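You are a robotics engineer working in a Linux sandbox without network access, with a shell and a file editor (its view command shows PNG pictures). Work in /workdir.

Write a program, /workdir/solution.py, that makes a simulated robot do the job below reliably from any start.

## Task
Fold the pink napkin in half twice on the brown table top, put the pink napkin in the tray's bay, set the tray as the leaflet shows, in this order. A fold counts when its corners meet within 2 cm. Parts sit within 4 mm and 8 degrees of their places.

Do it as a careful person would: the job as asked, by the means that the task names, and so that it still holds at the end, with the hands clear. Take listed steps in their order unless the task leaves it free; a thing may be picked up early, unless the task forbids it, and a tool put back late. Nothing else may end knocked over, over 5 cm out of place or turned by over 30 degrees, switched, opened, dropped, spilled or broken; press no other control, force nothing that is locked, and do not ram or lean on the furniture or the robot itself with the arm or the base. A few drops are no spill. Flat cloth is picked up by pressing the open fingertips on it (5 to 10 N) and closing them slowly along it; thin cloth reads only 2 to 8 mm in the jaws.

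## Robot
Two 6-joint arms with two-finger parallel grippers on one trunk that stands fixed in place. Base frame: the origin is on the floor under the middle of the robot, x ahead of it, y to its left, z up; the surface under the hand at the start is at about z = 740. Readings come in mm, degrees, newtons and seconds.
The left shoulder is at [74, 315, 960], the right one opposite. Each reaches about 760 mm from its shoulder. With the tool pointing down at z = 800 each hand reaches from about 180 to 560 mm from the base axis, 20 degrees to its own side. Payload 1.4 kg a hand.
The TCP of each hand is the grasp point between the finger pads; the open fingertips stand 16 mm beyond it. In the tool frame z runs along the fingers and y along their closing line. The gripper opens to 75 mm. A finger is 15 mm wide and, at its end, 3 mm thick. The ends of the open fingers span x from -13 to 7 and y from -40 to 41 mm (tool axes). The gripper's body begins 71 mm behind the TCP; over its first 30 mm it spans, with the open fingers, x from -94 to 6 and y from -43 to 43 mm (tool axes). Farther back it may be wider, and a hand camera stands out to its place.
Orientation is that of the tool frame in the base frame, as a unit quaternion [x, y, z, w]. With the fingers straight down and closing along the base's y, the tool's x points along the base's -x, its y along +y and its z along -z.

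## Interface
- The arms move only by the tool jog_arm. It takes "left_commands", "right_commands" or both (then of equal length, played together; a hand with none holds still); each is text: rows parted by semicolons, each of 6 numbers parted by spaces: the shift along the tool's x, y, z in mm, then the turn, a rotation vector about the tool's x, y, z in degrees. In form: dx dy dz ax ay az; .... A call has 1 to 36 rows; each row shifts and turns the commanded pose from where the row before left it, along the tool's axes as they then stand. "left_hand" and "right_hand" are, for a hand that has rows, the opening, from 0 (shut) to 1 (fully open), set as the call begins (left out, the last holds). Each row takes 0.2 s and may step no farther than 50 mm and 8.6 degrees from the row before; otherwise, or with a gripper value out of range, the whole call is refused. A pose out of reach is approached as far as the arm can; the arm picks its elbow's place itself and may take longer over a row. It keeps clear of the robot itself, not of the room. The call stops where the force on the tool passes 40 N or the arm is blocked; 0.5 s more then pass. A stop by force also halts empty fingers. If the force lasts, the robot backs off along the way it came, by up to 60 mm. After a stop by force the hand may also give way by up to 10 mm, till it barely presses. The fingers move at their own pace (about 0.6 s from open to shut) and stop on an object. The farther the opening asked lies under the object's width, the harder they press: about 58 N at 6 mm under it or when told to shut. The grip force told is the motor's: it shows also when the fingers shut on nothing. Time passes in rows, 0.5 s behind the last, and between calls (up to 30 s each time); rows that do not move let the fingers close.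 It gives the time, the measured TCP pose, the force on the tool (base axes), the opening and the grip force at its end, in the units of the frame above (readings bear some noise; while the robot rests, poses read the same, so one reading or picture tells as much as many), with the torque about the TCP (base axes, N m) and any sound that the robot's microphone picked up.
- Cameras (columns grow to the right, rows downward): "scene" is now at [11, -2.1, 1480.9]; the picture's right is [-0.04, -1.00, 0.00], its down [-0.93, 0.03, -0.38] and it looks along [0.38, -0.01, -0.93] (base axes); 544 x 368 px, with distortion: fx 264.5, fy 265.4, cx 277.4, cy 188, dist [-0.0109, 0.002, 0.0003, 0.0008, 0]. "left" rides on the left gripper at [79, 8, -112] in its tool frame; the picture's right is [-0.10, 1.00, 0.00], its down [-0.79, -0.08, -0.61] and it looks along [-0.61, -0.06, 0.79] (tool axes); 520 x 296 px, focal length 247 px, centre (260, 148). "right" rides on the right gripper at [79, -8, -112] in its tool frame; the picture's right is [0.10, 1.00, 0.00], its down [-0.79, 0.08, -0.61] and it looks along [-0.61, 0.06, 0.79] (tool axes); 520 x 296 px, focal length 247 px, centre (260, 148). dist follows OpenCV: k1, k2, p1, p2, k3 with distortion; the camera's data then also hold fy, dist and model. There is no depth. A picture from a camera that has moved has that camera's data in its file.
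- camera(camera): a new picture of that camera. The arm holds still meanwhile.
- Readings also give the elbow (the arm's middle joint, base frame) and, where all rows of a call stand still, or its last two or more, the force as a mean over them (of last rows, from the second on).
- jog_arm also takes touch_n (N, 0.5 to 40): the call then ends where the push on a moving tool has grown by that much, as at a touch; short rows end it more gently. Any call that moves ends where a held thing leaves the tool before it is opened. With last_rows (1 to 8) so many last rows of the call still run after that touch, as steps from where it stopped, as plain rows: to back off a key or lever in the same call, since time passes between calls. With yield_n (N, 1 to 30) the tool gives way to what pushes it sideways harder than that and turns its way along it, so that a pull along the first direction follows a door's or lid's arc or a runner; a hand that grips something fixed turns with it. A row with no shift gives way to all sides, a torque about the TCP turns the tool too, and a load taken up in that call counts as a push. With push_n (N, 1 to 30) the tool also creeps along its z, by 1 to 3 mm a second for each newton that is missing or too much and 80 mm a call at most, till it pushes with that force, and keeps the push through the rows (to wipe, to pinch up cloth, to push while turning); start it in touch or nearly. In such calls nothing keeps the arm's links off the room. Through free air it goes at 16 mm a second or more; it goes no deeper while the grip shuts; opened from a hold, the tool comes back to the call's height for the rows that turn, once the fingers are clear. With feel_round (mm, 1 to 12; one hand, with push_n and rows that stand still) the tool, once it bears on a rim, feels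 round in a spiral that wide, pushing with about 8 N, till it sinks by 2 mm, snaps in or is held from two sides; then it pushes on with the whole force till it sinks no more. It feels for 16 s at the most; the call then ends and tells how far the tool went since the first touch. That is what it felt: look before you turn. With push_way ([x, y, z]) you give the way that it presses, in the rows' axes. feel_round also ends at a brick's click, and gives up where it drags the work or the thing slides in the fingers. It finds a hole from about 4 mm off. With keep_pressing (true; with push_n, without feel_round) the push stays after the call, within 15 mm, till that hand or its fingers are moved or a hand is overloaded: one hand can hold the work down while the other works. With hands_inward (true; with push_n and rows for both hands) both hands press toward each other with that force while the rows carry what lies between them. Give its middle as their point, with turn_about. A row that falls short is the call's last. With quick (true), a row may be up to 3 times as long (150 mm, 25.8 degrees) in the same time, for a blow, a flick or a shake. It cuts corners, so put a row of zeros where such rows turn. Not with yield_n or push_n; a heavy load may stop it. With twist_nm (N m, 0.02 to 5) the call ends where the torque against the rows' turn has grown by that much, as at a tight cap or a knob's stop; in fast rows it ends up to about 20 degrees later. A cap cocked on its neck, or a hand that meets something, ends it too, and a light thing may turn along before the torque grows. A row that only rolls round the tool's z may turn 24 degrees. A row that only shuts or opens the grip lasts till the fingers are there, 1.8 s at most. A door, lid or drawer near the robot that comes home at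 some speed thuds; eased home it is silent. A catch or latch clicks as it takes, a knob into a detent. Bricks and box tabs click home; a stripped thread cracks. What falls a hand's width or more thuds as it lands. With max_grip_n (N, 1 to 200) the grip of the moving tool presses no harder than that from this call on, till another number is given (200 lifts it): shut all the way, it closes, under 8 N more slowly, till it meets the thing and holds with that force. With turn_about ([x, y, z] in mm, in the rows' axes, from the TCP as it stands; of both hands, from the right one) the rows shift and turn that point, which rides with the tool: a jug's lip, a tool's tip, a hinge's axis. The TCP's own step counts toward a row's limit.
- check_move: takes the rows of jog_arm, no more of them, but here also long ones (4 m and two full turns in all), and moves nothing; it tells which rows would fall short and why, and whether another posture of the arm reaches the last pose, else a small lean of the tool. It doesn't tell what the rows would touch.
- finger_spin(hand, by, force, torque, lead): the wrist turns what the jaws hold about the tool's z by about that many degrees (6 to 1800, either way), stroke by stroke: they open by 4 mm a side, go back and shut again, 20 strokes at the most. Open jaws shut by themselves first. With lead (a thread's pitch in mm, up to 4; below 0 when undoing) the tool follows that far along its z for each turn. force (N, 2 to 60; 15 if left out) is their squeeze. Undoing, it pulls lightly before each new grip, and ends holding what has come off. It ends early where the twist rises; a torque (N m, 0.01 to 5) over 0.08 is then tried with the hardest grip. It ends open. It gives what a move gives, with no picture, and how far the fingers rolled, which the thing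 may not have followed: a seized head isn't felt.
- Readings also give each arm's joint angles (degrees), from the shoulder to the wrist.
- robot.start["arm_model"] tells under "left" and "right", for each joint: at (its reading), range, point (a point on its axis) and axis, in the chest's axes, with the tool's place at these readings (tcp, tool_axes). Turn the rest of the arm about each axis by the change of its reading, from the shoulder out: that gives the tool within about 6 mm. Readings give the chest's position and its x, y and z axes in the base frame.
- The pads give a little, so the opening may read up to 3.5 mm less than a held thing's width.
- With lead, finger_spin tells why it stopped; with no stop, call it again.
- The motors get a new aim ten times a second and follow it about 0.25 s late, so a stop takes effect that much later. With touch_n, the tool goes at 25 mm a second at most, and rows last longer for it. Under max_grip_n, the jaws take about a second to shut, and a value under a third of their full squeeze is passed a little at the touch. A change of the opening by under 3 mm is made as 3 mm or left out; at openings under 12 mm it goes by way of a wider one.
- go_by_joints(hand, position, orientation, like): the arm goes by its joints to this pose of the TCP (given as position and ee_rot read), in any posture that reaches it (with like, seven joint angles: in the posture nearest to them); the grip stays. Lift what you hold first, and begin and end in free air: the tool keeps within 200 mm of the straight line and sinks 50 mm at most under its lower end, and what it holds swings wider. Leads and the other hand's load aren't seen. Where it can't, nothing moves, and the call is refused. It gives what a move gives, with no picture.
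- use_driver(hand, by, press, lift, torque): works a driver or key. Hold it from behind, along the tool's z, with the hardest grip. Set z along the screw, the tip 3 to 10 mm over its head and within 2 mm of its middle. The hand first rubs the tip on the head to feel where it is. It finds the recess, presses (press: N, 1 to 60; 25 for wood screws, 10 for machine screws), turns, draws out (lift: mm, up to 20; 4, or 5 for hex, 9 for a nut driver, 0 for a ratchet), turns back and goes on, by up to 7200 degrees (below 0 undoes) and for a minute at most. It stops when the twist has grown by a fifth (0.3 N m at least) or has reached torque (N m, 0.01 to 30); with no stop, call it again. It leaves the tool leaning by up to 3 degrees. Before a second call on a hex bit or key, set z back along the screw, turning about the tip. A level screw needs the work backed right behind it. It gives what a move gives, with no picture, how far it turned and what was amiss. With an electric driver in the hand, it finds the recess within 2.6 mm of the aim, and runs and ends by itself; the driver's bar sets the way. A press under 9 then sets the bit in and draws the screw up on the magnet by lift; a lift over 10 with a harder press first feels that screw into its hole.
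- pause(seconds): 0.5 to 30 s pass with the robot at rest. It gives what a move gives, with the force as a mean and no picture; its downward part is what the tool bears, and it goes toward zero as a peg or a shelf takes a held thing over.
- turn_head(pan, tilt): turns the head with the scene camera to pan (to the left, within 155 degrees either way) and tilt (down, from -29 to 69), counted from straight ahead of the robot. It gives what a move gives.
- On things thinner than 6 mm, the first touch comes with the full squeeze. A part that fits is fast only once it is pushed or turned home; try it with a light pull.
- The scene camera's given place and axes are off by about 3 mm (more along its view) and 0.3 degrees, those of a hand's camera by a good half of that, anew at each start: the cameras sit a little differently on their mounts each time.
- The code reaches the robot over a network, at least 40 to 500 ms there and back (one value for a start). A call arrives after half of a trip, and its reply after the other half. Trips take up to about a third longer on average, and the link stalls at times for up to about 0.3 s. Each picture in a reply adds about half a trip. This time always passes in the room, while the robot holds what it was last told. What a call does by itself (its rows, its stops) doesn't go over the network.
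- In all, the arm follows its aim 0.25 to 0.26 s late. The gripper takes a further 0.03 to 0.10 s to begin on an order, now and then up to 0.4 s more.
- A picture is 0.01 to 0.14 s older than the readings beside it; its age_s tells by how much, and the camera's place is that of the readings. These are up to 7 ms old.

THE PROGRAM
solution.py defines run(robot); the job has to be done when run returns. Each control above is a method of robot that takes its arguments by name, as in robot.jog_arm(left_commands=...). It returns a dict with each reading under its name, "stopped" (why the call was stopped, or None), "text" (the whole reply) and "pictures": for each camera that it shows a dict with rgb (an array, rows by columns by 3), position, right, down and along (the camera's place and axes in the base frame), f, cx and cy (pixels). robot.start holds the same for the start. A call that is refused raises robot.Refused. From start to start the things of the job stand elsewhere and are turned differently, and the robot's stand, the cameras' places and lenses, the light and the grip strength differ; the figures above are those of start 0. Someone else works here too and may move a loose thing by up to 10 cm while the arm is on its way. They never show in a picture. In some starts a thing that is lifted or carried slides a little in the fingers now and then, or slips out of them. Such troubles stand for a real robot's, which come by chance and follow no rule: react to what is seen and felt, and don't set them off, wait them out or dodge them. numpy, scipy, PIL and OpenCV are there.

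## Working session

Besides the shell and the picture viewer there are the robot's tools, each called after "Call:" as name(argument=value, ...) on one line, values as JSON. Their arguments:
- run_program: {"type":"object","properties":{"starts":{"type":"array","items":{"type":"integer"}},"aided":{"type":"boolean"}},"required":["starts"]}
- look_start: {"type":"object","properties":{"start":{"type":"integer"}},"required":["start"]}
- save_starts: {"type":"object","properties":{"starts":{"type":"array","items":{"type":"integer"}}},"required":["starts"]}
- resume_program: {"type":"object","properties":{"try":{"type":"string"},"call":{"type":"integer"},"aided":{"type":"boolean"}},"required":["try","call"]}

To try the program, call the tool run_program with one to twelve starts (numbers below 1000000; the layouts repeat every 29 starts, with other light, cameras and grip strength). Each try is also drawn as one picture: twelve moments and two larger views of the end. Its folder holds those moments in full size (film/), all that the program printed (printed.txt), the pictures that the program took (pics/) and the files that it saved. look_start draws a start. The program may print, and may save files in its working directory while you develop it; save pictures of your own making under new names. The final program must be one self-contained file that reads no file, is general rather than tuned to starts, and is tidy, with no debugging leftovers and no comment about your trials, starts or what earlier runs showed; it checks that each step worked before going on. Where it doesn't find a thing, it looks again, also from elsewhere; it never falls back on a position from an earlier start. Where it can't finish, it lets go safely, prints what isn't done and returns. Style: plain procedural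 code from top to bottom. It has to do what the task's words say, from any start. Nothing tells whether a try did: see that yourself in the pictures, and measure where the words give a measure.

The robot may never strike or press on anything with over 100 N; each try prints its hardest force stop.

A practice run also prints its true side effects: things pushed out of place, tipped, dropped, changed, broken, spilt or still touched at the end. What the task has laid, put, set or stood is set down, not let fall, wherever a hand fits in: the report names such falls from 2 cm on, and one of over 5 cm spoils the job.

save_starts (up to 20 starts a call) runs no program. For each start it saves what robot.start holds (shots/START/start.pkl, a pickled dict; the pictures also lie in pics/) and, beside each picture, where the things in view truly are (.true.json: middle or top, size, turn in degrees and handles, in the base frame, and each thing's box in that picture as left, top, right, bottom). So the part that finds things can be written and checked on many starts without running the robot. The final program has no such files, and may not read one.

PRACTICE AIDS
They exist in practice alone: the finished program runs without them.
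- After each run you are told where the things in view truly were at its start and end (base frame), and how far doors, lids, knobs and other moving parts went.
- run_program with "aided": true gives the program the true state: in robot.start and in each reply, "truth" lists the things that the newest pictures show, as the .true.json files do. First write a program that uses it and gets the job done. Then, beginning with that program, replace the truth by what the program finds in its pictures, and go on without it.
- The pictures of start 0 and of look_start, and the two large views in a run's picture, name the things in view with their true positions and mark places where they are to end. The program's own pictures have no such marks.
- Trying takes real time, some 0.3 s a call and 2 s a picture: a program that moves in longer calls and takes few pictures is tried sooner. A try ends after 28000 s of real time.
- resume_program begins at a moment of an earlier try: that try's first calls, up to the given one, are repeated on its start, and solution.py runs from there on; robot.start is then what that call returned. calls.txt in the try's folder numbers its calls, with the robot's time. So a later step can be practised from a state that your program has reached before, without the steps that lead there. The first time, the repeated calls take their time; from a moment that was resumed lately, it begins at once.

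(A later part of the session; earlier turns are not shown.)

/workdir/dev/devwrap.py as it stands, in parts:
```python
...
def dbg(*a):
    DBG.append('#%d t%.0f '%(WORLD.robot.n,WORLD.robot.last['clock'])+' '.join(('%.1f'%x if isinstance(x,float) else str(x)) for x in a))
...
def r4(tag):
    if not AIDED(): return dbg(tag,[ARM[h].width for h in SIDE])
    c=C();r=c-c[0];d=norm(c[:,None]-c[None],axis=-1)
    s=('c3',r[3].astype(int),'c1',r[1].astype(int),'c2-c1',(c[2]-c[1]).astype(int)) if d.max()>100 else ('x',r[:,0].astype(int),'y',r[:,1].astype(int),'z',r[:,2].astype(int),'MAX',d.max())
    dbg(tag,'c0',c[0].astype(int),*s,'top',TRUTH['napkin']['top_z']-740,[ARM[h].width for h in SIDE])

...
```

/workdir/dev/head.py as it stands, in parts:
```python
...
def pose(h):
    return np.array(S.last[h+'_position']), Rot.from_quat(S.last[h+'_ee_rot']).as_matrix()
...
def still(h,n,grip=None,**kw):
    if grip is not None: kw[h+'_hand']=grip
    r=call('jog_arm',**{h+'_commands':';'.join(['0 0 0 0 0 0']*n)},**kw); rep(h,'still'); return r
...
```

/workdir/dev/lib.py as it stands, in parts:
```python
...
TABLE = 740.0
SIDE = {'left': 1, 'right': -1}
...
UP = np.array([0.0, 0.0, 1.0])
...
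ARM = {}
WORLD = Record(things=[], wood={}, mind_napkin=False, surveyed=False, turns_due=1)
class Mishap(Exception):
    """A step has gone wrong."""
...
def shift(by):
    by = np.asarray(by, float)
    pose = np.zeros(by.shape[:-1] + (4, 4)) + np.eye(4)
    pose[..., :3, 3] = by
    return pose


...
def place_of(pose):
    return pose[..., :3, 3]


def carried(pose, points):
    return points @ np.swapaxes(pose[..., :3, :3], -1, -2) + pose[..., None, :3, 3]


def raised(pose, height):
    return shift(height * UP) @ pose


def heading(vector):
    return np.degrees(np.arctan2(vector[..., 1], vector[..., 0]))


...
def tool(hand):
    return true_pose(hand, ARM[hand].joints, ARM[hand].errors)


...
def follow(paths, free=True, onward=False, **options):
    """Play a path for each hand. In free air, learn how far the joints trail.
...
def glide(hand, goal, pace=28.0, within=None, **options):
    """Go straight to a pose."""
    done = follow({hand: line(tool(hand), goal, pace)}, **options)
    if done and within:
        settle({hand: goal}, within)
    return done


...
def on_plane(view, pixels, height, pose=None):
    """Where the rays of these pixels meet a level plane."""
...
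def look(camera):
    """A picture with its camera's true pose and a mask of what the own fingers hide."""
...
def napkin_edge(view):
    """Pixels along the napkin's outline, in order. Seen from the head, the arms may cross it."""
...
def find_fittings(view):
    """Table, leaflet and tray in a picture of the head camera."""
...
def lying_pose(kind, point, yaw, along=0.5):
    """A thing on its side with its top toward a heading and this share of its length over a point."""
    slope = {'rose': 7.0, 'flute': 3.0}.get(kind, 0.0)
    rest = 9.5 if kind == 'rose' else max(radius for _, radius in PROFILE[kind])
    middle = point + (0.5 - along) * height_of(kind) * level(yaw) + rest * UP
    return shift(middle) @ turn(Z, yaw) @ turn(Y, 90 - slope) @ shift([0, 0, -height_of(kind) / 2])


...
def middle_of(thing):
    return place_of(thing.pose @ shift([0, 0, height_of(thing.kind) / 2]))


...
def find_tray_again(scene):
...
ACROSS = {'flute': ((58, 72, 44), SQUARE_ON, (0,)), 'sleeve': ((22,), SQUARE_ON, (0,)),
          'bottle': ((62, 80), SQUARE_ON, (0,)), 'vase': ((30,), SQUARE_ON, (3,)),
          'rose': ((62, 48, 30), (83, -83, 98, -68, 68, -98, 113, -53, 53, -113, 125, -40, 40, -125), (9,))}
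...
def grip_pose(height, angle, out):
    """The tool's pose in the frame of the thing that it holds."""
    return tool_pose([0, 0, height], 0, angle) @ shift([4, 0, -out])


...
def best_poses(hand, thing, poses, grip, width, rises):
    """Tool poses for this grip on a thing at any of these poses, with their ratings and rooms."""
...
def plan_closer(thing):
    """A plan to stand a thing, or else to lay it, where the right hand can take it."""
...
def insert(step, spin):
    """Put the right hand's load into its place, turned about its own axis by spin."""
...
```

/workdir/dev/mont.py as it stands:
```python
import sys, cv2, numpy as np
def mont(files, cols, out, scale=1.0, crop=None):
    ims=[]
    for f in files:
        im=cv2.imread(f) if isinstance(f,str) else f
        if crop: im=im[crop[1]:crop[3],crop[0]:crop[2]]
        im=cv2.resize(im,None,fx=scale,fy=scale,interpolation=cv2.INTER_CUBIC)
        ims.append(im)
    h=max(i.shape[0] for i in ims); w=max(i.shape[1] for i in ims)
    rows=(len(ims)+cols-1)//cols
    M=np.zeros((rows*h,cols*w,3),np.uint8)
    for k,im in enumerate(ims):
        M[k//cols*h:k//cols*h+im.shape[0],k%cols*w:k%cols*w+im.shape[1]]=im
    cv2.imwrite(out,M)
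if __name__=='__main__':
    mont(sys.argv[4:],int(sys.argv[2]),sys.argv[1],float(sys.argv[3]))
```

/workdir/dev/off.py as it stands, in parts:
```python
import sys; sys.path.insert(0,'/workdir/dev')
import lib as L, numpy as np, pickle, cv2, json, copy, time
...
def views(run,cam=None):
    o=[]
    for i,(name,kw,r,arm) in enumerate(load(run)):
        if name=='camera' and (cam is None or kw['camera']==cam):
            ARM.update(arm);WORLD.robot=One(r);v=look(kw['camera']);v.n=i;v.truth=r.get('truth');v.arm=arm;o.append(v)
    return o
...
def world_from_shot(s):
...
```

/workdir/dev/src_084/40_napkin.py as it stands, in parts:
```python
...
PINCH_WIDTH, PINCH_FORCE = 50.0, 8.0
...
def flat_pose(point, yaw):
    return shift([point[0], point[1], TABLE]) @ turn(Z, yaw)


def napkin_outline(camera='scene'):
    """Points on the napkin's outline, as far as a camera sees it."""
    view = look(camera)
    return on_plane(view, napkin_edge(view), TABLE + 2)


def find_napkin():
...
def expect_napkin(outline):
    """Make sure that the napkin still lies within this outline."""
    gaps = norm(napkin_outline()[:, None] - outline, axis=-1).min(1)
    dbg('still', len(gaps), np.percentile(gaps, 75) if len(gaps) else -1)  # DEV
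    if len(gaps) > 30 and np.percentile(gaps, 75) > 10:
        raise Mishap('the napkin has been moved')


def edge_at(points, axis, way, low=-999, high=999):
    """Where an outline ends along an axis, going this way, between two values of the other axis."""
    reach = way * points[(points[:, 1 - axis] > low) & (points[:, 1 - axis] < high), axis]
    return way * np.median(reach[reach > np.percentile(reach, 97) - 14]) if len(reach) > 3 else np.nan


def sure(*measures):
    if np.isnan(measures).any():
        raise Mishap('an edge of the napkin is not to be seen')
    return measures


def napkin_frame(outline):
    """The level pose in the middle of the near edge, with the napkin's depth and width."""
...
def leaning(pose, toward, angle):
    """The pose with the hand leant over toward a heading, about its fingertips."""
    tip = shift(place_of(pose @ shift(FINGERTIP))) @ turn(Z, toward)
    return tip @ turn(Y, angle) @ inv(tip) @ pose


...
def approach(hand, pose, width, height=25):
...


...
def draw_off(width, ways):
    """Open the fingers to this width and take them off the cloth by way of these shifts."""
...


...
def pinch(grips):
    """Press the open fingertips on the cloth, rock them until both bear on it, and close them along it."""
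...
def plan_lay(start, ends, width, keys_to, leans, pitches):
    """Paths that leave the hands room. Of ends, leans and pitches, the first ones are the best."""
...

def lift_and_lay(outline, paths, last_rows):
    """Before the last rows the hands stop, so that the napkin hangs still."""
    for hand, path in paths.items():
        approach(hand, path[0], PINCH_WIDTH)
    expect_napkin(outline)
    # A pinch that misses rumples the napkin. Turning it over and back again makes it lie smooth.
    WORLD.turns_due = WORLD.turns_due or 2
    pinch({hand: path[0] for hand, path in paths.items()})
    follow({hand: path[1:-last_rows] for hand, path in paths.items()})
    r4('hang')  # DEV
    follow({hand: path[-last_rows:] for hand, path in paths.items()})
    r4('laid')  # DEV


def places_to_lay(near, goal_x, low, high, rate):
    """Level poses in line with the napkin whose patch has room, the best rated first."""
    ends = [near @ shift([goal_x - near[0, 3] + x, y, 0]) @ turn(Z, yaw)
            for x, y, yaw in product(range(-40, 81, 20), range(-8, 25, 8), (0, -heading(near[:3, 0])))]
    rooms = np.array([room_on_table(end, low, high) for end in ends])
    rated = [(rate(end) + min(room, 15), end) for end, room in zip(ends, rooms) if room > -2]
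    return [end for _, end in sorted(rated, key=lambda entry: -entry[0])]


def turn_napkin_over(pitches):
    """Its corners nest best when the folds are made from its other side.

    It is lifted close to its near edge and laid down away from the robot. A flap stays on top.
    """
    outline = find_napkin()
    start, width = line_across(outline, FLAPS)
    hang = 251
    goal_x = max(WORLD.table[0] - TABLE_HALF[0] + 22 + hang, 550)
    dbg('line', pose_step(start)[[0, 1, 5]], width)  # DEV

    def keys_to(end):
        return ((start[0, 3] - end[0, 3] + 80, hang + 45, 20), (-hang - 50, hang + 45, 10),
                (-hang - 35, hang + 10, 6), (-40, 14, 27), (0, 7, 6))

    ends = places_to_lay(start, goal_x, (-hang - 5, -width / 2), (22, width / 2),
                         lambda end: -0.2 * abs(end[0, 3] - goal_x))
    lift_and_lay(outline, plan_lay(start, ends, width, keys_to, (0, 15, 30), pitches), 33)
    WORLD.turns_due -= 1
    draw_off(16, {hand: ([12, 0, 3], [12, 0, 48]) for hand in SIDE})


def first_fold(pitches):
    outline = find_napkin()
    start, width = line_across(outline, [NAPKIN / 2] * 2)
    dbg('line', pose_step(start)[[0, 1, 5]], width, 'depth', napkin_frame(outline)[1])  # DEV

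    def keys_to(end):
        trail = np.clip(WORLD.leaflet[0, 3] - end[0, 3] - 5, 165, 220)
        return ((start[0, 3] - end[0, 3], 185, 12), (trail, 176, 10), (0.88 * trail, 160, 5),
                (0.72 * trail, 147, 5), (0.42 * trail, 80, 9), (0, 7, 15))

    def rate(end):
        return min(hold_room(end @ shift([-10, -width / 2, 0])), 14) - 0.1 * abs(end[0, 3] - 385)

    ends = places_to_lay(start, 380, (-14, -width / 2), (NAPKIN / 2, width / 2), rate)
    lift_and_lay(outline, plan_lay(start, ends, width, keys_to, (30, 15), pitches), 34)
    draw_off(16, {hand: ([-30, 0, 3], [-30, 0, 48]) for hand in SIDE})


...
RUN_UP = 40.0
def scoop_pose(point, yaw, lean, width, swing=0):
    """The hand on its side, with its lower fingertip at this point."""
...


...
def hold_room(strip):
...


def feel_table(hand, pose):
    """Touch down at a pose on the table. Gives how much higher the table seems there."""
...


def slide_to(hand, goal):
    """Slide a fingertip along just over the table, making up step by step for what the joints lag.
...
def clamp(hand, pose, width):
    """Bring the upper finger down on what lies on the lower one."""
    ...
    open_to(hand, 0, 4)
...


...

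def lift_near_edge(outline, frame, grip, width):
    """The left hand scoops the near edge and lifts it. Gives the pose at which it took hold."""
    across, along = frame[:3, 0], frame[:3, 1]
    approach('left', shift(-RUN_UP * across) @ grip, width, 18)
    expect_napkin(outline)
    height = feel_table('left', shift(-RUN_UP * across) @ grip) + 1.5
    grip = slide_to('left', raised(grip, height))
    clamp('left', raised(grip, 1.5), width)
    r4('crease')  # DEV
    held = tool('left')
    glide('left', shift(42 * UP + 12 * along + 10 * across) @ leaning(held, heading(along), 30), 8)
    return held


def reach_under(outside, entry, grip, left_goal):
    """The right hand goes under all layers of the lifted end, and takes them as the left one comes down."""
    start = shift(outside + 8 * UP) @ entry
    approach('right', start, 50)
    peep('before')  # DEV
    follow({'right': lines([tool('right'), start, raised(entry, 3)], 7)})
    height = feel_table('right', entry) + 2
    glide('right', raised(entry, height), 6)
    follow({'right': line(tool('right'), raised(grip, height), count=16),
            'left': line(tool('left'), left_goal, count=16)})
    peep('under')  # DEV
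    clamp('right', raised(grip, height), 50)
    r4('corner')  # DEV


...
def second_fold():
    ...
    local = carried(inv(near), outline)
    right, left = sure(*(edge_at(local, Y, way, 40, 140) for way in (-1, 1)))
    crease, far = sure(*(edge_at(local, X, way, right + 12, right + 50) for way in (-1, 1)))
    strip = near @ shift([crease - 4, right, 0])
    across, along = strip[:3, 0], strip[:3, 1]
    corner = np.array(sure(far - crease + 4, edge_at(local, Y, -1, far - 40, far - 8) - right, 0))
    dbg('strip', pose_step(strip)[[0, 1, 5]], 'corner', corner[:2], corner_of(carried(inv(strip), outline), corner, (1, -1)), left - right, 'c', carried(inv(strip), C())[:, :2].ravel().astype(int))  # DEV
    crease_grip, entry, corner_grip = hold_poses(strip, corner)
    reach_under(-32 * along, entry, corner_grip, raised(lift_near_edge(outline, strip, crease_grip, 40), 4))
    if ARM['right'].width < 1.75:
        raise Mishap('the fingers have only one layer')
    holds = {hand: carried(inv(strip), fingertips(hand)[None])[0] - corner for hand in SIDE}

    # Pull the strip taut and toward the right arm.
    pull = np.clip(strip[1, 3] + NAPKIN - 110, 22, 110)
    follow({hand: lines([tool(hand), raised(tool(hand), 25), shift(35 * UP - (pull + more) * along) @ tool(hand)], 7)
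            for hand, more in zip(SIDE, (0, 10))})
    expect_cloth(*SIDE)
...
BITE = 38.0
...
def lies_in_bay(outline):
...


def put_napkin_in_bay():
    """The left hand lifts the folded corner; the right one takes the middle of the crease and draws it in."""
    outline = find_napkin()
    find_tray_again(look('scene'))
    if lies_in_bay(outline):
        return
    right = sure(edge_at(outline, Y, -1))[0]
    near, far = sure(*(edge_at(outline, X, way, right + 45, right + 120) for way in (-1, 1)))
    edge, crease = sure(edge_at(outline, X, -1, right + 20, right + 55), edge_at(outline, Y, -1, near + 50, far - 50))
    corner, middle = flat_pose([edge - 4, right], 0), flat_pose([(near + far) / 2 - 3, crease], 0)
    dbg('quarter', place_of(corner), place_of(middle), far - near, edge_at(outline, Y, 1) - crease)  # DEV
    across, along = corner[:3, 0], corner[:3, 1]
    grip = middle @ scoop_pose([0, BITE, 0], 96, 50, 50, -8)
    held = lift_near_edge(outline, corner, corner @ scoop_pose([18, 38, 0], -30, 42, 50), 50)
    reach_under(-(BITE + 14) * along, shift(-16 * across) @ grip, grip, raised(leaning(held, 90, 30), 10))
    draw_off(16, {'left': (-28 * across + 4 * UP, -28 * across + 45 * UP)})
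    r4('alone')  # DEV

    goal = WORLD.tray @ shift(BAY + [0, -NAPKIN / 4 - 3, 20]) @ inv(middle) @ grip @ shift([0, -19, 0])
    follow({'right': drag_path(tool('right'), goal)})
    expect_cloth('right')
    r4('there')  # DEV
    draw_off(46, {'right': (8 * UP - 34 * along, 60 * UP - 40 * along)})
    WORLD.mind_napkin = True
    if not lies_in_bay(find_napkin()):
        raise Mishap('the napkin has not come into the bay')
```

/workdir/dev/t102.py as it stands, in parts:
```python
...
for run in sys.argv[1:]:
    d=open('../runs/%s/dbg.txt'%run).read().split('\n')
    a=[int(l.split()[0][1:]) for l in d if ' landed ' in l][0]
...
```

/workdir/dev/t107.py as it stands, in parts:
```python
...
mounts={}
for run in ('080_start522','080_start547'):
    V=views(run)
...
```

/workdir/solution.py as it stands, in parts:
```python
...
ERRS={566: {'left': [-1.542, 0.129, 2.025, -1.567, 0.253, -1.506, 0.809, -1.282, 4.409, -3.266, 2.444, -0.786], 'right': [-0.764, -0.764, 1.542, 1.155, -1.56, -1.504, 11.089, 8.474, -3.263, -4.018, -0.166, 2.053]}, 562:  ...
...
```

```bash
cd /workdir/dev; python3 - <<'E'
p='src/40_napkin.py';s=open(p).read()
def rep(a,b):
    global s
    assert s.count(a)==1,a
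    s=s.replace(a,b)
def between(a,b,new):
    global s
    i=s.index(a);j=s.index(b,i);s=s[:i]+new+s[j:]
between('def lift_and_lay(','def places_to_lay(','''def take_up(outline, paths):
    for hand, path in paths.items():
        approach(hand, path[0], PINCH_WIDTH)
    expect_napkin(outline)
    # A pinch that misses rumples the napkin. Turning it over and back again makes it lie smooth.
    WORLD.turns_due = WORLD.turns_due or 2
    pinch({hand: path[0] for hand, path in paths.items()})


def expect_even_pinch(outline):
    """Fingers that gather the cloth from both sides draw its near edge in by about half their opening."""
    near, _, width = napkin_frame(outline)
    before, after = (carried(inv(near), points) for points in (outline, napkin_outline()))
    for side in (1, -1):
        band = sorted(side * (width / 2 - np.array([14, 50])))
        drawn = edge_at(after, X, -1, *band) - edge_at(before, X, -1, *band)
        dbg('drawn', drawn)  # DEV
        if drawn < 8 or 2 * PINCH_WIDTH > drawn > PINCH_WIDTH:
            raise Mishap('the fingers have gathered the napkin unevenly')


def lay_down(paths, last_rows):
    """Before the last rows the hands stop, so that the napkin hangs still."""
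    follow({hand: path[1:-last_rows] for hand, path in paths.items()})
    r4('hang')  # DEV
    follow({hand: path[-last_rows:] for hand, path in paths.items()})
    r4('laid')  # DEV


''')
rep('''    lift_and_lay(outline, plan_lay(start, ends, width, keys_to, (0, 15, 30), pitches), 33)
''','''    paths = plan_lay(start, ends, width, keys_to, (0, 15, 30), pitches)
    take_up(outline, paths)
    lay_down(paths, 33)
''')
rep('''    lift_and_lay(outline, plan_lay(start, ends, width, keys_to, (30, 15), pitches), 34)
''','''    paths = plan_lay(start, ends, width, keys_to, (30, 15), pitches)
    take_up(outline, paths)
    expect_even_pinch(outline)
    lay_down(paths, 34)
''')
between('''    def keys_to(end):
        trail''','''    ends = places_to_lay(start, 380''','''    def trail_to(end):
        """How far beyond the end the napkin can hang, short of the leaflet. It needs that way to pull straight."""
        return np.clip(WORLD.leaflet[0, 3] - end[0, 3] - 5, 165, 220)

    def keys_to(end):
        trail = trail_to(end)
        return ((start[0, 3] - end[0, 3], 185, 12), (trail, 176, 10), (min(trail - 14, 194), 160, 5),
                (0.72 * trail, 147, 5), (0.42 * trail, 80, 9), (0, 7, 15))

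    def rate(end):
        room = hold_room(end @ shift([-10, -width / 2, 0]))
        return min(room, 14) - 0.1 * abs(end[0, 3] - 385) + 0.5 * min(trail_to(end), 195)

''')
between('def lift_near_edge(','def reach_under(','''def scoop_near_edge(outline, frame, grip, width):
    """The left hand slides a finger under the near edge and takes hold."""
    start = shift(-RUN_UP * frame[:3, 0]) @ grip
    approach('left', start, width, 18)
    expect_napkin(outline)
    height = feel_table('left', start) + 1.5
    clamp('left', raised(slide_to('left', raised(grip, height)), 1.5), width)
    r4('crease')  # DEV


def lift_near_edge(frame):
    """The left hand lifts what it has scooped. Gives the pose at which it took hold."""
    held, across, along = tool('left'), frame[:3, 0], frame[:3, 1]
    glide('left', shift(42 * UP + 12 * along + 10 * across) @ leaning(held, heading(along), 30), 8)
    return held


''')
rep('''    reach_under(-32 * along, entry, corner_grip, raised(lift_near_edge(outline, strip, crease_grip, 40), 4))
''','''    scoop_near_edge(outline, strip, crease_grip, 40)
    reach_under(-32 * along, entry, corner_grip, raised(lift_near_edge(strip), 4))
''')
between('def put_napkin_in_bay(','''    reach_under(-(BITE''','''def take_folded_corner():
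    """The left hand takes the corner where the creases meet. Gives the level pose midway along the last one.

    The finger may go in between the two halves. The jaws then read too little, and it tries beside that spot.
    """
    for attempt, inset in enumerate((20, 38, 12, 55, 18)):
        if attempt:
            draw_off(12, {'left': ([-30, 0, 4], [-34, 0, 45])})
        outline = find_napkin()
        right = sure(edge_at(outline, Y, -1))[0]
        near, far = sure(*(edge_at(outline, X, way, right + 45, right + 120) for way in (-1, 1)))
        right = np.fmin(edge_at(outline, Y, -1, near + 8, near + 50), right + 15)
        edge, crease = sure(edge_at(outline, X, -1, right + 12, right + 20 + max(inset, 25)),
                            edge_at(outline, Y, -1, near + 50, far - 50))
        corner, middle = flat_pose([edge - 4, right], 0), flat_pose([(near + far) / 2 - 3, crease], 0)
        dbg('quarter', place_of(corner), place_of(middle), far - near, edge_at(outline, Y, 1) - crease, 'inset', inset)  # DEV
        scoop_near_edge(outline, corner, corner @ scoop_pose([18, inset, 0], -30, 42, 50), 50)
        if ARM['left'].width > 2.15:
            break
    return middle


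def put_napkin_in_bay():
    """The left hand lifts the folded corner; the right one takes the middle of the crease and draws it in."""
    if lies_in_bay(find_napkin()):
        return
    find_tray_again(look('scene'))
    middle = take_folded_corner()
    across, along = middle[:3, 0], middle[:3, 1]
    grip, held = middle @ scoop_pose([0, BITE, 0], 96, 50, 50, -8), lift_near_edge(middle)
''')
open(p,'w').write(s)
E
sed -n '/def take_folded_corner/,$p' src/40_napkin.py | tail -28; ./exp.sh "" none.py "STOP=4;CAP=1100;PEEP=True"; python3 - <<'E'
import sys;sys.path.insert(0,'/workdir/dev')
from off import *
import glob
# dry run of the new pieces on recorded pictures
for run in ('080_start547','080_start522','080_start529'):
    T=open('../runs/%s/dbg.txt'%run).read().split('\n');n=[int(l.split()[0][1:]) for l in T if ' quarter ' in l][0]
    V=views(run,'scene');find_fittings(V[0]);v=[v for v in V if v.n<=n+1][-1];o=on_plane(v,napkin_edge(v),TABLE+2)
    right=edge_at(o,Y,-1);near,far=(edge_at(o,X,w,right+45,right+120) for w in(-1,1));r2=np.fmin(edge_at(o,Y,-1,near+8,near+50),right+15)
    print(right.round(1),r2.round(1),edge_at(o,X,-1,right+20,right+55).round(1),edge_at(o,X,-1,r2+12,r2+45).round(1))
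    n=[int(l.split()[0][1:]) for l in T if ' still ' in l][1];a=[v for v in V if v.n<=n+1][-2:];oa,ob=(on_plane(v,napkin_edge(v),TABLE+2) for v in a)
    L.napkin_outline=lambda:ob
    try: L.expect_even_pinch(oa)
    except L.Mishap as e: print(e)
E
```

```text
        corner, middle = flat_pose([edge - 4, right], 0), flat_pose([(near + far) / 2 - 3, crease], 0)
        dbg('quarter', place_of(corner), place_of(middle), far - near, edge_at(outline, Y, 1) - crease, 'inset', inset)  # DEV
        scoop_near_edge(outline, corner, corner @ scoop_pose([18, inset, 0], -30, 42, 50), 50)
        if ARM['left'].width > 2.15:
            break
    return middle


def put_napkin_in_bay():
    """The left hand lifts the folded corner; the right one takes the middle of the crease and draws it in."""
    if lies_in_bay(find_napkin()):
        return
    find_tray_again(look('scene'))
    middle = take_folded_corner()
    across, along = middle[:3, 0], middle[:3, 1]
    grip, held = middle @ scoop_pose([0, BITE, 0], 96, 50, 50, -8), lift_near_edge(middle)
    reach_under(-(BITE + 14) * along, shift(-16 * across) @ grip, grip, raised(leaning(held, 90, 30), 10))
    draw_off(16, {'left': (-28 * across + 4 * UP, -28 * across + 45 * UP)})
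    r4('alone')  # DEV

    goal = WORLD.tray @ shift(BAY + [0, -NAPKIN / 4 - 3, 20]) @ inv(middle) @ grip @ shift([0, -19, 0])
    follow({'right': drag_path(tool('right'), goal)})
    expect_cloth('right')
    r4('there')  # DEV
    draw_off(46, {'right': (8 * UP - 34 * along, 60 * UP - 40 * along)})
    WORLD.mind_napkin = True
    if not lies_in_bay(find_napkin()):
        raise Mishap('the napkin has not come into the bay')
fittings [586.  12. 740.] leaf [ 648. -174.   -6.] 0.76 tray [ 400.7 -324.2   -1.3] 0.18 254
-60.6 -61.4 358.6 358.6
drawn -0.1
the fingers have gathered the napkin unevenly
fittings [590.  96. 740.] leaf [680. 110.  -6.] 0.87 tray [ 401.2 -227.5   -0.2] 0.17 303
-6.7 -3.3 358.5 358.5
drawn 0.0
the fingers have gathered the napkin unevenly
fittings [638. 100. 740.] leaf [740.  90.  12.] 0.78 tray [ 450.4 -223.8   -0. ] 0.18 307
6.7 5.9 359.8 363.0
drawn 0.0
the fingers have gathered the napkin unevenly
```

```bash
cd /workdir/dev; cat > t112.py <<'E'
from off import *
exec(open('errs.txt').read())
world_from_shot(4);WORLD.mind_napkin=True;WORLD.surveyed=True
print(WORLD.table,place_of(WORLD.leaflet),[(t.kind,middle_of(t)) for t in WORLD.things])
for h in SIDE: ARM[h].errors=np.array(ERRS[555][h])
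WORLD.things=[t for t in WORLD.things if t.kind in('flute','rose','block')]
rose=[t for t in WORLD.things if t.kind=='rose'][0]
for yaw in (-60,120):
  for dx in (0,5):
    rose.pose=lying_pose('rose',np.array([736.+dx,367,740]),yaw);t=time.time();p=plan_closer(rose)
    print(yaw,dx,None if p is None else (p.hand,p.room,place_of(p.take),place_of(p.goal)),round(time.time()-t),flush=True)
    for h in ACROSS['rose'][0]:
        o=[]
        for a in ACROSS['rose'][1]:
            tools,rating,room=best_poses('left',rose,rose.pose[None],grip_pose(h,a,9),29,[25]);o.append('%d:%d'%(a,room.max(initial=-99)))
        print('  ',h,*o,flush=True)
E
cp lib.py /tmp/lib_bg.py; (timeout 600 python3 t112.py > /tmp/t112.txt 2>&1 &); sleep 3; grep -c . ../solution.py; tail -1 ../solution.py
```

```text
1958
STOP=4;CAP=1100;PEEP=True
```

Call:
run_program(starts=[552,560,562,564,566,547,529,494,450,444,436,512], aided=true)

```text
start 552: the program ran to its end; ended at 547 s after 244 calls; force stops 0; side effects: none; picture: runs/087_start552/film.png
truly, at the start (base frame, mm): pink napkin middle [391.0, -7.0, 740.0], its own corners [[236.0, 171.0, 741.0], [216.0, -152.0, 741.0], [538.0, -177.0, 742.0], [556.0, 145.0, 746.0]], 100% lying open; brown table top top [540.0, 0.0, 740.0], turned -90.0 degrees; tray's bay top [315.0, -325.0, 748.0], turned -90.0 degrees; toasting flute middle [230.0, 414.0, 799.0], turned 43.0 degrees; copper bottle sleeve middle [201.0, 209.0, 762.0], turned -179.0 degrees; slim vase middle [594.0, 345.0, 782.0], turned -37.0 degrees; toasting flute middle [472.0, 445.0, 799.0], turned 22.0 degrees; small sparkling wine bottle middle [278.0, 215.0, 832.0], turned -94.0 degrees; silk rose middle [205.0, 303.0, 749.0], turned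 112.0 degrees; rose block middle [360.0, 385.0, 761.0], turned -90.0 degrees; oak toast tray middle [350.0, -325.0, 754.0], turned -90.0 degrees; leaflet middle [654.0, 77.0, 873.0], turned -88.0 degrees
truly, at the end (base frame, mm): pink napkin middle [321.0, -337.0, 751.0], its own corners [[397.0, -253.0, 750.0], [394.0, -257.0, 751.0], [394.0, -264.0, 752.0], [393.0, -258.0, 749.0]], 27% lying open; brown table top top [540.0, 0.0, 740.0], turned -90.0 degrees; tray's bay top [315.0, -325.0, 748.0], turned -90.0 degrees; toasting flute middle [230.0, 414.0, 799.0], turned 43.0 degrees; copper bottle sleeve middle [308.0, 510.0, 762.0], turned -149.0 degrees; slim vase middle [594.0, 345.0, 782.0], turned -37.0 degrees; toasting flute middle [472.0, 445.0, 799.0], turned 22.0 degrees; small sparkling wine bottle middle [455.0, 306.0, 832.0], turned -73.0 degrees; silk rose middle [205.0, 303.0, 749.0], turned 112.0 degrees; rose block middle [360.0, 385.0, 761.0], turned -90.0 degrees; oak toast tray middle [350.0, -325.0, 754.0], turned -90.0 degrees

start 560: the program ran to its end; ended at 625 s after 273 calls; force stops 0; side effects: none; picture: runs/087_start560/film.png
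truly, at the start (base frame, mm): pink napkin middle [475.0, -96.0, 740.0], its own corners [[310.0, 74.0, 741.0], [308.0, -250.0, 741.0], [631.0, -259.0, 742.0], [634.0, 65.0, 741.0]], 100% lying open; brown table top top [640.0, -100.0, 740.0], turned -90.0 degrees; tray's bay top [415.0, -425.0, 748.0], turned -90.0 degrees; toasting flute middle [535.0, 146.0, 799.0], turned -105.0 degrees; copper bottle sleeve middle [346.0, 203.0, 762.0], turned 100.0 degrees; slim vase middle [652.0, 219.0, 782.0], turned -82.0 degrees; toasting flute middle [363.0, 344.0, 799.0], turned -76.0 degrees; small sparkling wine bottle middle [621.0, 155.0, 832.0], turned 81.0 degrees; silk rose middle [398.0, 57.0, 750.0], turned -168.0 degrees; rose block middle [460.0, 285.0, 761.0], turned -90.0 degrees; oak toast tray middle [450.0, -425.0, 754.0], turned -90.0 degrees
truly, at the end (base frame, mm): pink napkin middle [419.0, -431.0, 755.0], its own corners [[504.0, -370.0, 750.0], [505.0, -368.0, 750.0], [502.0, -373.0, 752.0], [502.0, -378.0, 749.0]], 23% lying open; brown table top top [640.0, -100.0, 740.0], turned -90.0 degrees; tray's bay top [415.0, -425.0, 748.0], turned -90.0 degrees; toasting flute middle [535.0, 146.0, 799.0], turned -105.0 degrees; copper bottle sleeve middle [346.0, 203.0, 762.0], turned 100.0 degrees; slim vase middle [652.0, 219.0, 782.0], turned -82.0 degrees; toasting flute middle [363.0, 344.0, 799.0], turned -76.0 degrees; small sparkling wine bottle middle [571.0, 247.0, 832.0], turned 91.0 degrees; silk rose middle [516.0, 403.0, 749.0], turned -122.0 degrees; oak toast tray middle [450.0, -425.0, 754.0], turned -90.0 degrees; rose block middle [460.0, 285.0, 761.0], turned -90.0 degrees

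start 562: the program ran to its end; ended at 437 s after 195 calls; force stops 0; side effects: none; picture: runs/087_start562/film.png
truly, at the start (base frame, mm): pink napkin middle [425.0, 54.0, 740.0], its own corners [[260.0, 224.0, 741.0], [258.0, -100.0, 741.0], [581.0, -109.0, 742.0], [584.0, 215.0, 741.0]], 100% lying open; brown table top top [590.0, 50.0, 740.0], turned -90.0 degrees; tray's bay top [365.0, -275.0, 748.0], turned -90.0 degrees; toasting flute middle [357.0, 271.0, 799.0], turned -171.0 degrees; copper bottle sleeve middle [250.0, 291.0, 762.0], turned -137.0 degrees; slim vase middle [561.0, 456.0, 782.0], turned 146.0 degrees; toasting flute middle [517.0, 287.0, 799.0], turned 173.0 degrees; small sparkling wine bottle middle [326.0, 409.0, 832.0], turned -156.0 degrees; silk rose middle [501.0, 424.0, 749.0], turned 68.0 degrees; rose block middle [414.0, 376.0, 761.0], turned -85.0 degrees; oak toast tray middle [400.0, -275.0, 754.0], turned -90.0 degrees
truly, at the end (base frame, mm): pink napkin middle [363.0, -292.0, 752.0], its own corners [[439.0, -211.0, 749.0], [434.0, -212.0, 751.0], [438.0, -217.0, 751.0], [441.0, -219.0, 749.0]], 26% lying open; brown table top top [590.0, 50.0, 740.0], turned -90.0 degrees; tray's bay top [365.0, -275.0, 748.0], turned -90.0 degrees; toasting flute middle [357.0, 271.0, 799.0], turned -171.0 degrees; copper bottle sleeve middle [250.0, 291.0, 762.0], turned -137.0 degrees; slim vase middle [561.0, 456.0, 782.0], turned 146.0 degrees; toasting flute middle [517.0, 287.0, 799.0], turned 173.0 degrees; small sparkling wine bottle middle [326.0, 409.0, 832.0], turned -156.0 degrees; silk rose middle [501.0, 424.0, 749.0], turned 68.0 degrees; rose block middle [414.0, 376.0, 761.0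], turned -85.0 degrees; oak toast tray middle [400.0, -275.0, 754.0], turned -90.0 degrees

start 564: the program ran to its end; ended at 672 s after 260 calls; force stops 0; side effects: none; picture: runs/087_start564/film.png
truly, at the start (base frame, mm): pink napkin middle [444.0, -39.0, 740.0], its own corners [[278.0, 129.0, 741.0], [279.0, -194.0, 741.0], [601.0, -199.0, 743.0], [601.0, 123.0, 741.0]], 100% lying open; brown table top top [640.0, -50.0, 740.0], turned -90.0 degrees; tray's bay top [415.0, -375.0, 748.0], turned -90.0 degrees; toasting flute middle [445.0, 158.0, 799.0], turned 94.0 degrees; copper bottle sleeve middle [393.0, 252.0, 762.0], turned -13.0 degrees; slim vase middle [615.0, 168.0, 782.0], turned 174.0 degrees; toasting flute middle [484.0, 230.0, 799.0], turned -159.0 degrees; small sparkling wine bottle middle [342.0, 347.0, 832.0], turned -97.0 degrees; silk rose middle [518.0, 426.0, 749.0], turned 141.0 degrees; rose block middle [460.0, 335.0, 761.0], turned -90.0 degrees; oak toast tray middle [450.0, -375.0, 754.0], turned -90.0 degrees
truly, at the end (base frame, mm): pink napkin middle [418.0, -386.0, 752.0], its own corners [[497.0, -319.0, 749.0], [504.0, -317.0, 750.0], [502.0, -317.0, 751.0], [500.0, -325.0, 749.0]], 27% lying open; brown table top top [640.0, -50.0, 740.0], turned -90.0 degrees; tray's bay top [415.0, -375.0, 748.0], turned -90.0 degrees; toasting flute middle [597.0, 303.0, 799.0], turned 67.0 degrees; copper bottle sleeve middle [393.0, 252.0, 762.0], turned -13.0 degrees; slim vase middle [615.0, 168.0, 782.0], turned 174.0 degrees; toasting flute middle [484.0, 230.0, 799.0], turned -159.0 degrees; small sparkling wine bottle middle [342.0, 347.0, 832.0], turned -97.0 degrees; silk rose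 middle [518.0, 426.0, 749.0], turned 141.0 degrees; rose block middle [460.0, 335.0, 761.0], turned -90.0 degrees; oak toast tray middle [450.0, -375.0, 754.0], turned -90.0 degrees

start 566: the program ran to its end; ended at 674 s after 320 calls; force stops 0; side effects: none; picture: runs/087_start566/film.png
truly, at the start (base frame, mm): pink napkin middle [361.0, 5.0, 740.0], its own corners [[197.0, 175.0, 741.0], [194.0, -148.0, 741.0], [516.0, -157.0, 743.0], [520.0, 165.0, 741.0]], 100% lying open; brown table top top [540.0, 0.0, 740.0], turned -90.0 degrees; tray's bay top [315.0, -325.0, 748.0], turned -90.0 degrees; toasting flute middle [244.0, 355.0, 799.0], turned 104.0 degrees; copper bottle sleeve middle [554.0, 282.0, 762.0], turned -42.0 degrees; slim vase middle [324.0, 476.0, 782.0], turned 150.0 degrees; toasting flute middle [456.0, 219.0, 799.0], turned 84.0 degrees; small sparkling wine bottle middle [300.0, 249.0, 832.0], turned -19.0 degrees; silk rose middle [528.0, 417.0, 749.0], turned 31.0 degrees; oak toast tray middle [350.0, -325.0, 754.0], turned -90.0 degrees; rose block middle [360.0, 385.0, 761.0], turned -90.0 degrees
truly, at the end (base frame, mm): pink napkin middle [316.0, -342.0, 751.0], its own corners [[386.0, -254.0, 750.0], [383.0, -255.0, 751.0], [383.0, -265.0, 752.0], [385.0, -259.0, 749.0]], 27% lying open; brown table top top [540.0, 0.0, 740.0], turned -90.0 degrees; tray's bay top [315.0, -325.0, 748.0], turned -90.0 degrees; toasting flute middle [244.0, 355.0, 799.0], turned 104.0 degrees; copper bottle sleeve middle [554.0, 282.0, 762.0], turned -42.0 degrees; slim vase middle [324.0, 476.0, 782.0], turned 150.0 degrees; toasting flute middle [569.0, 527.0, 799.0], turned 94.0 degrees; small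 sparkling wine bottle middle [445.0, 319.0, 832.0], turned -9.0 degrees; silk rose middle [528.0, 417.0, 749.0], turned 31.0 degrees; rose block middle [360.0, 385.0, 761.0], turned -90.0 degrees; oak toast tray middle [350.0, -325.0, 754.0], turned -90.0 degrees

start 547: the program ran to its end; ended at 601 s after 262 calls; force stops 0; side effects: none; picture: runs/087_start547/film.png
truly, at the start (base frame, mm): pink napkin middle [425.0, 4.0, 740.0], its own corners [[260.0, 174.0, 741.0], [258.0, -150.0, 741.0], [581.0, -159.0, 742.0], [584.0, 165.0, 741.0]], 100% lying open; brown table top top [590.0, 0.0, 740.0], turned -90.0 degrees; tray's bay top [365.0, -325.0, 748.0], turned -90.0 degrees; toasting flute middle [325.0, 236.0, 799.0], turned 55.0 degrees; copper bottle sleeve middle [632.0, 247.0, 762.0], turned 130.0 degrees; slim vase middle [494.0, 245.0, 782.0], turned -90.0 degrees; toasting flute middle [310.0, 377.0, 799.0], turned -51.0 degrees; small sparkling wine bottle middle [591.0, 390.0, 832.0], turned 42.0 degrees; silk rose middle [440.0, 136.0, 750.0], turned 144.0 degrees; rose block middle [410.0, 385.0, 761.0], turned -90.0 degrees; oak toast tray middle [400.0, -325.0, 754.0], turned -90.0 degrees
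truly, at the end (base frame, mm): pink napkin middle [372.0, -341.0, 752.0], its own corners [[452.0, -267.0, 749.0], [457.0, -266.0, 750.0], [455.0, -272.0, 751.0], [451.0, -277.0, 749.0]], 26% lying open; brown table top top [590.0, 0.0, 740.0], turned -90.0 degrees; tray's bay top [365.0, -325.0, 748.0], turned -90.0 degrees; toasting flute middle [325.0, 236.0, 799.0], turned 55.0 degrees; copper bottle sleeve middle [632.0, 247.0, 762.0], turned 130.0 degrees; slim vase middle [494.0, 245.0, 782.0], turned -90.0 degrees; toasting flute middle [310.0, 377.0, 799.0], turned -51.0 degrees; small sparkling wine bottle middle [591.0, 390.0, 832.0], turned 42.0 degrees; silk rose middle [315.0, 485.0, 749.0], turned 118.0 degrees; rose block middle [410.0, 385.0, 761.0], turned -90.0 degrees; oak toast tray middle [400.0, -325.0, 754.0], turned -90.0 degrees
A mishap: the rose is not where it was.

start 529: the program ran to its end; ended at 681 s after 318 calls; force stops 1, the hardest at 40 N; side effects: none; picture: runs/087_start529/film.png
truly, at the start (base frame, mm): pink napkin middle [506.0, 103.0, 740.0], its own corners [[336.0, 267.0, 741.0], [344.0, -56.0, 741.0], [666.0, -54.0, 743.0], [660.0, 268.0, 741.0]], 100% lying open; brown table top top [640.0, 100.0, 740.0], turned -90.0 degrees; tray's bay top [415.0, -225.0, 748.0], turned -90.0 degrees; toasting flute middle [369.0, 297.0, 799.0], turned -90.0 degrees; copper bottle sleeve middle [347.0, 378.0, 762.0], turned 32.0 degrees; slim vase middle [565.0, 308.0, 782.0], turned -173.0 degrees; toasting flute middle [349.0, 572.0, 799.0], turned -71.0 degrees; small sparkling wine bottle middle [493.0, 328.0, 832.0], turned 60.0 degrees; silk rose middle [616.0, 484.0, 749.0], turned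 -143.0 degrees; rose block middle [460.0, 485.0, 761.0], turned -90.0 degrees; oak toast tray middle [450.0, -225.0, 754.0], turned -90.0 degrees
truly, at the end (base frame, mm): pink napkin middle [417.0, -237.0, 751.0], its own corners [[490.0, -148.0, 749.0], [484.0, -153.0, 750.0], [482.0, -162.0, 752.0], [491.0, -156.0, 749.0]], 27% lying open; brown table top top [640.0, 100.0, 740.0], turned -90.0 degrees; tray's bay top [415.0, -225.0, 748.0], turned -90.0 degrees; toasting flute middle [522.0, 593.0, 799.0], turned -10.0 degrees; copper bottle sleeve middle [347.0, 378.0, 762.0], turned 32.0 degrees; slim vase middle [565.0, 308.0, 782.0], turned -173.0 degrees; toasting flute middle [349.0, 572.0, 799.0], turned -71.0 degrees; small sparkling wine bottle middle [550.0, 422.0, 832.0], turned 80.0 degrees; silk rose middle [616.0, 484.0, 749.0], turned -143.0 degrees; rose block middle [460.0, 485.0, 761.0], turned -90.0 degrees; oak toast tray middle [450.0, -225.0, 754.0], turned -90.0 degrees

start 494: the program ran to its end; ended at 687 s after 325 calls; force stops 0; side effects: none; picture: runs/087_start494/film.png
truly, at the start (base frame, mm): pink napkin middle [391.0, -7.0, 740.0], its own corners [[236.0, 171.0, 741.0], [216.0, -152.0, 741.0], [538.0, -177.0, 742.0], [556.0, 145.0, 746.0]], 100% lying open; brown table top top [540.0, 0.0, 740.0], turned -90.0 degrees; tray's bay top [315.0, -325.0, 748.0], turned -90.0 degrees; toasting flute middle [230.0, 414.0, 799.0], turned 43.0 degrees; copper bottle sleeve middle [201.0, 209.0, 762.0], turned -179.0 degrees; slim vase middle [594.0, 345.0, 782.0], turned -37.0 degrees; toasting flute middle [472.0, 445.0, 799.0], turned 22.0 degrees; small sparkling wine bottle middle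 [278.0, 215.0, 832.0], turned -94.0 degrees; silk rose middle [205.0, 303.0, 749.0], turned 112.0 degrees; rose block middle [360.0, 385.0, 761.0], turned -90.0 degrees; oak toast tray middle [350.0, -325.0, 754.0], turned -90.0 degrees; leaflet middle [654.0, 77.0, 873.0], turned -88.0 degrees
truly, at the end (base frame, mm): pink napkin middle [319.0, -332.0, 754.0], its own corners [[377.0, -238.0, 750.0], [376.0, -240.0, 751.0], [376.0, -247.0, 752.0], [375.0, -246.0, 749.0]], 24% lying open; brown table top top [540.0, 0.0, 740.0], turned -90.0 degrees; tray's bay top [315.0, -325.0, 748.0], turned -90.0 degrees; toasting flute middle [230.0, 414.0, 799.0], turned 43.0 degrees; copper bottle sleeve middle [305.0, 511.0, 762.0], turned -149.0 degrees; slim vase middle [594.0, 345.0, 782.0], turned -37.0 degrees; toasting flute middle [472.0, 445.0, 799.0], turned 22.0 degrees; small sparkling wine bottle middle [451.0, 317.0, 832.0], turned -74.0 degrees; silk rose middle [205.0, 303.0, 749.0], turned 112.0 degrees; rose block middle [360.0, 385.0, 761.0], turned -90.0 degrees; oak toast tray middle [350.0, -325.0, 754.0], turned -90.0 degrees

start 450: the program ran to its end; ended at 660 s after 279 calls; force stops 1, the hardest at 40 N; side effects: none; picture: runs/087_start450/film.png
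truly, at the start (base frame, mm): pink napkin middle [361.0, 5.0, 740.0], its own corners [[197.0, 175.0, 741.0], [194.0, -148.0, 741.0], [516.0, -157.0, 743.0], [520.0, 165.0, 741.0]], 100% lying open; brown table top top [540.0, 0.0, 740.0], turned -90.0 degrees; tray's bay top [315.0, -325.0, 748.0], turned -90.0 degrees; toasting flute middle [244.0, 355.0, 799.0], turned 104.0 degrees; copper bottle sleeve middle [554.0, 282.0, 762.0], turned -42.0 degrees; slim vase middle [324.0, 476.0, 782.0], turned 150.0 degrees; toasting flute middle [456.0, 219.0, 799.0], turned 84.0 degrees; small sparkling wine bottle middle [300.0, 249.0, 832.0], turned -19.0 degrees; silk rose middle [528.0, 417.0, 749.0], turned 31.0 degrees; oak toast tray middle [350.0, -325.0, 754.0], turned -90.0 degrees; rose block middle [360.0, 385.0, 761.0], turned -90.0 degrees
truly, at the end (base frame, mm): pink napkin middle [317.0, -327.0, 752.0], its own corners [[382.0, -235.0, 749.0], [382.0, -237.0, 750.0], [379.0, -243.0, 751.0], [383.0, -247.0, 749.0]], 26% lying open; brown table top top [540.0, 0.0, 740.0], turned -90.0 degrees; tray's bay top [315.0, -325.0, 748.0], turned -90.0 degrees; toasting flute middle [244.0, 355.0, 799.0], turned 104.0 degrees; copper bottle sleeve middle [554.0, 282.0, 762.0], turned -42.0 degrees; slim vase middle [324.0, 476.0, 782.0], turned 150.0 degrees; toasting flute middle [456.0, 219.0, 799.0], turned 84.0 degrees; small sparkling wine bottle middle [447.0, 321.0, 832.0], turned -9.0 degrees; silk rose middle [528.0, 417.0, 749.0], turned 31.0 degrees; rose block middle [360.0, 385.0, 761.0], turned -90.0 degrees; oak toast tray middle [350.0, -325.0, 754.0], turned -90.0 degrees

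start 444: the program ran to its end; ended at 517 s after 250 calls; force stops 0; side effects: none; picture: runs/087_start444/film.png
truly, at the start (base frame, mm): pink napkin middle [475.0, -96.0, 740.0], its own corners [[310.0, 74.0, 741.0], [308.0, -250.0, 741.0], [631.0, -259.0, 742.0], [634.0, 65.0, 741.0]], 100% lying open; brown table top top [640.0, -100.0, 740.0], turned -90.0 degrees; tray's bay top [415.0, -425.0, 748.0], turned -90.0 degrees; toasting flute middle [535.0, 146.0, 799.0], turned -105.0 degrees; copper bottle sleeve middle [346.0, 203.0, 762.0], turned 100.0 degrees; slim vase middle [652.0, 219.0, 782.0], turned -82.0 degrees; toasting flute middle [363.0, 344.0, 799.0], turned -76.0 degrees; small sparkling wine bottle middle [621.0, 155.0, 832.0], turned 81.0 degrees; silk rose middle [398.0, 57.0, 750.0], turned -168.0 degrees; rose block middle [460.0, 285.0, 761.0], turned -90.0 degrees; oak toast tray middle [450.0, -425.0, 754.0], turned -90.0 degrees
truly, at the end (base frame, mm): pink napkin middle [426.0, -437.0, 754.0], its own corners [[512.0, -377.0, 751.0], [506.0, -365.0, 750.0], [507.0, -372.0, 753.0], [513.0, -384.0, 749.0]], 25% lying open; brown table top top [640.0, -100.0, 740.0], turned -90.0 degrees; tray's bay top [415.0, -425.0, 748.0], turned -90.0 degrees; toasting flute middle [535.0, 146.0, 799.0], turned -105.0 degrees; copper bottle sleeve middle [346.0, 203.0, 762.0], turned 100.0 degrees; slim vase middle [652.0, 219.0, 782.0], turned -82.0 degrees; toasting flute middle [363.0, 344.0, 799.0], turned -76.0 degrees; small sparkling wine bottle middle [621.0, 155.0, 832.0], turned 81.0 degrees; silk rose middle [565.0, 355.0, 749.0], turned 178.0 degrees; oak toast tray middle [450.0, -425.0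, 754.0], turned -90.0 degrees; rose block middle [460.0, 285.0, 761.0], turned -90.0 degrees

start 436: the program ran to its end; ended at 748 s after 335 calls; force stops 0; side effects: none; picture: runs/087_start436/film.png
truly, at the start (base frame, mm): pink napkin middle [391.0, -7.0, 740.0], its own corners [[236.0, 171.0, 741.0], [216.0, -152.0, 741.0], [538.0, -177.0, 742.0], [556.0, 145.0, 746.0]], 100% lying open; brown table top top [540.0, 0.0, 740.0], turned -90.0 degrees; tray's bay top [315.0, -325.0, 748.0], turned -90.0 degrees; toasting flute middle [230.0, 414.0, 799.0], turned 43.0 degrees; copper bottle sleeve middle [201.0, 209.0, 762.0], turned -179.0 degrees; slim vase middle [594.0, 345.0, 782.0], turned -37.0 degrees; toasting flute middle [472.0, 445.0, 799.0], turned 22.0 degrees; small sparkling wine bottle middle [278.0, 215.0, 832.0], turned -94.0 degrees; silk rose middle [205.0, 303.0, 749.0], turned 112.0 degrees; rose block middle [360.0, 385.0, 761.0], turned -90.0 degrees; oak toast tray middle [350.0, -325.0, 754.0], turned -90.0 degrees; leaflet middle [654.0, 77.0, 873.0], turned -88.0 degrees
truly, at the end (base frame, mm): pink napkin middle [324.0, -346.0, 751.0], its own corners [[372.0, -243.0, 750.0], [369.0, -246.0, 751.0], [370.0, -257.0, 752.0], [374.0, -252.0, 749.0]], 27% lying open; brown table top top [540.0, 0.0, 740.0], turned -90.0 degrees; tray's bay top [315.0, -325.0, 748.0], turned -90.0 degrees; toasting flute middle [230.0, 414.0, 799.0], turned 43.0 degrees; copper bottle sleeve middle [310.0, 508.0, 762.0], turned -149.0 degrees; slim vase middle [594.0, 345.0, 782.0], turned -37.0 degrees; toasting flute middle [472.0, 445.0, 799.0], turned 22.0 degrees; small sparkling wine bottle middle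 [448.0, 309.0, 832.0], turned -73.0 degrees; silk rose middle [205.0, 303.0, 749.0], turned 112.0 degrees; rose block middle [360.0, 385.0, 761.0], turned -90.0 degrees; oak toast tray middle [350.0, -325.0, 754.0], turned -90.0 degrees

start 512: the program ran to its end; ended at 584 s after 229 calls; force stops 0; side effects: none; picture: runs/087_start512/film.png
truly, at the start (base frame, mm): pink napkin middle [399.0, -110.0, 740.0], its own corners [[238.0, 63.0, 741.0], [229.0, -260.0, 741.0], [551.0, -275.0, 742.0], [561.0, 47.0, 741.0]], 100% lying open; brown table top top [590.0, -100.0, 740.0], turned -90.0 degrees; tray's bay top [365.0, -425.0, 748.0], turned -90.0 degrees; toasting flute middle [309.0, 113.0, 799.0], turned 35.0 degrees; copper bottle sleeve middle [695.0, 143.0, 762.0], turned -71.0 degrees; slim vase middle [494.0, 233.0, 782.0], turned 52.0 degrees; toasting flute middle [458.0, 368.0, 799.0], turned -93.0 degrees; small sparkling wine bottle middle [363.0, 192.0, 832.0], turned 88.0 degrees; silk rose middle [379.0, 351.0, 750.0], turned 76.0 degrees; rose block middle [388.0, 309.0, 761.0], turned -87.0 degrees; oak toast tray middle [400.0, -425.0, 754.0], turned -90.0 degrees
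truly, at the end (base frame, mm): pink napkin middle [367.0, -433.0, 754.0], its own corners [[452.0, -371.0, 750.0], [456.0, -370.0, 751.0], [456.0, -377.0, 751.0], [448.0, -375.0, 749.0]], 23% lying open; brown table top top [590.0, -100.0, 740.0], turned -90.0 degrees; tray's bay top [365.0, -425.0, 748.0], turned -90.0 degrees; toasting flute middle [309.0, 113.0, 799.0], turned 35.0 degrees; copper bottle sleeve middle [695.0, 143.0, 762.0], turned -71.0 degrees; slim vase middle [494.0, 233.0, 782.0], turned 52.0 degrees; toasting flute middle [458.0, 368.0, 799.0], turned -93.0 degrees; small sparkling wine bottle middle [363.0, 192.0, 832.0], turned 88.0 degrees; silk rose middle [379.0, 351.0, 750.0], turned 76.0 degrees; oak toast tray middle [400.0, -425.0, 754.0], turned -90.0 degrees; rose block middle [388.0, 309.0, 761.0], turned -87.0 degrees
```

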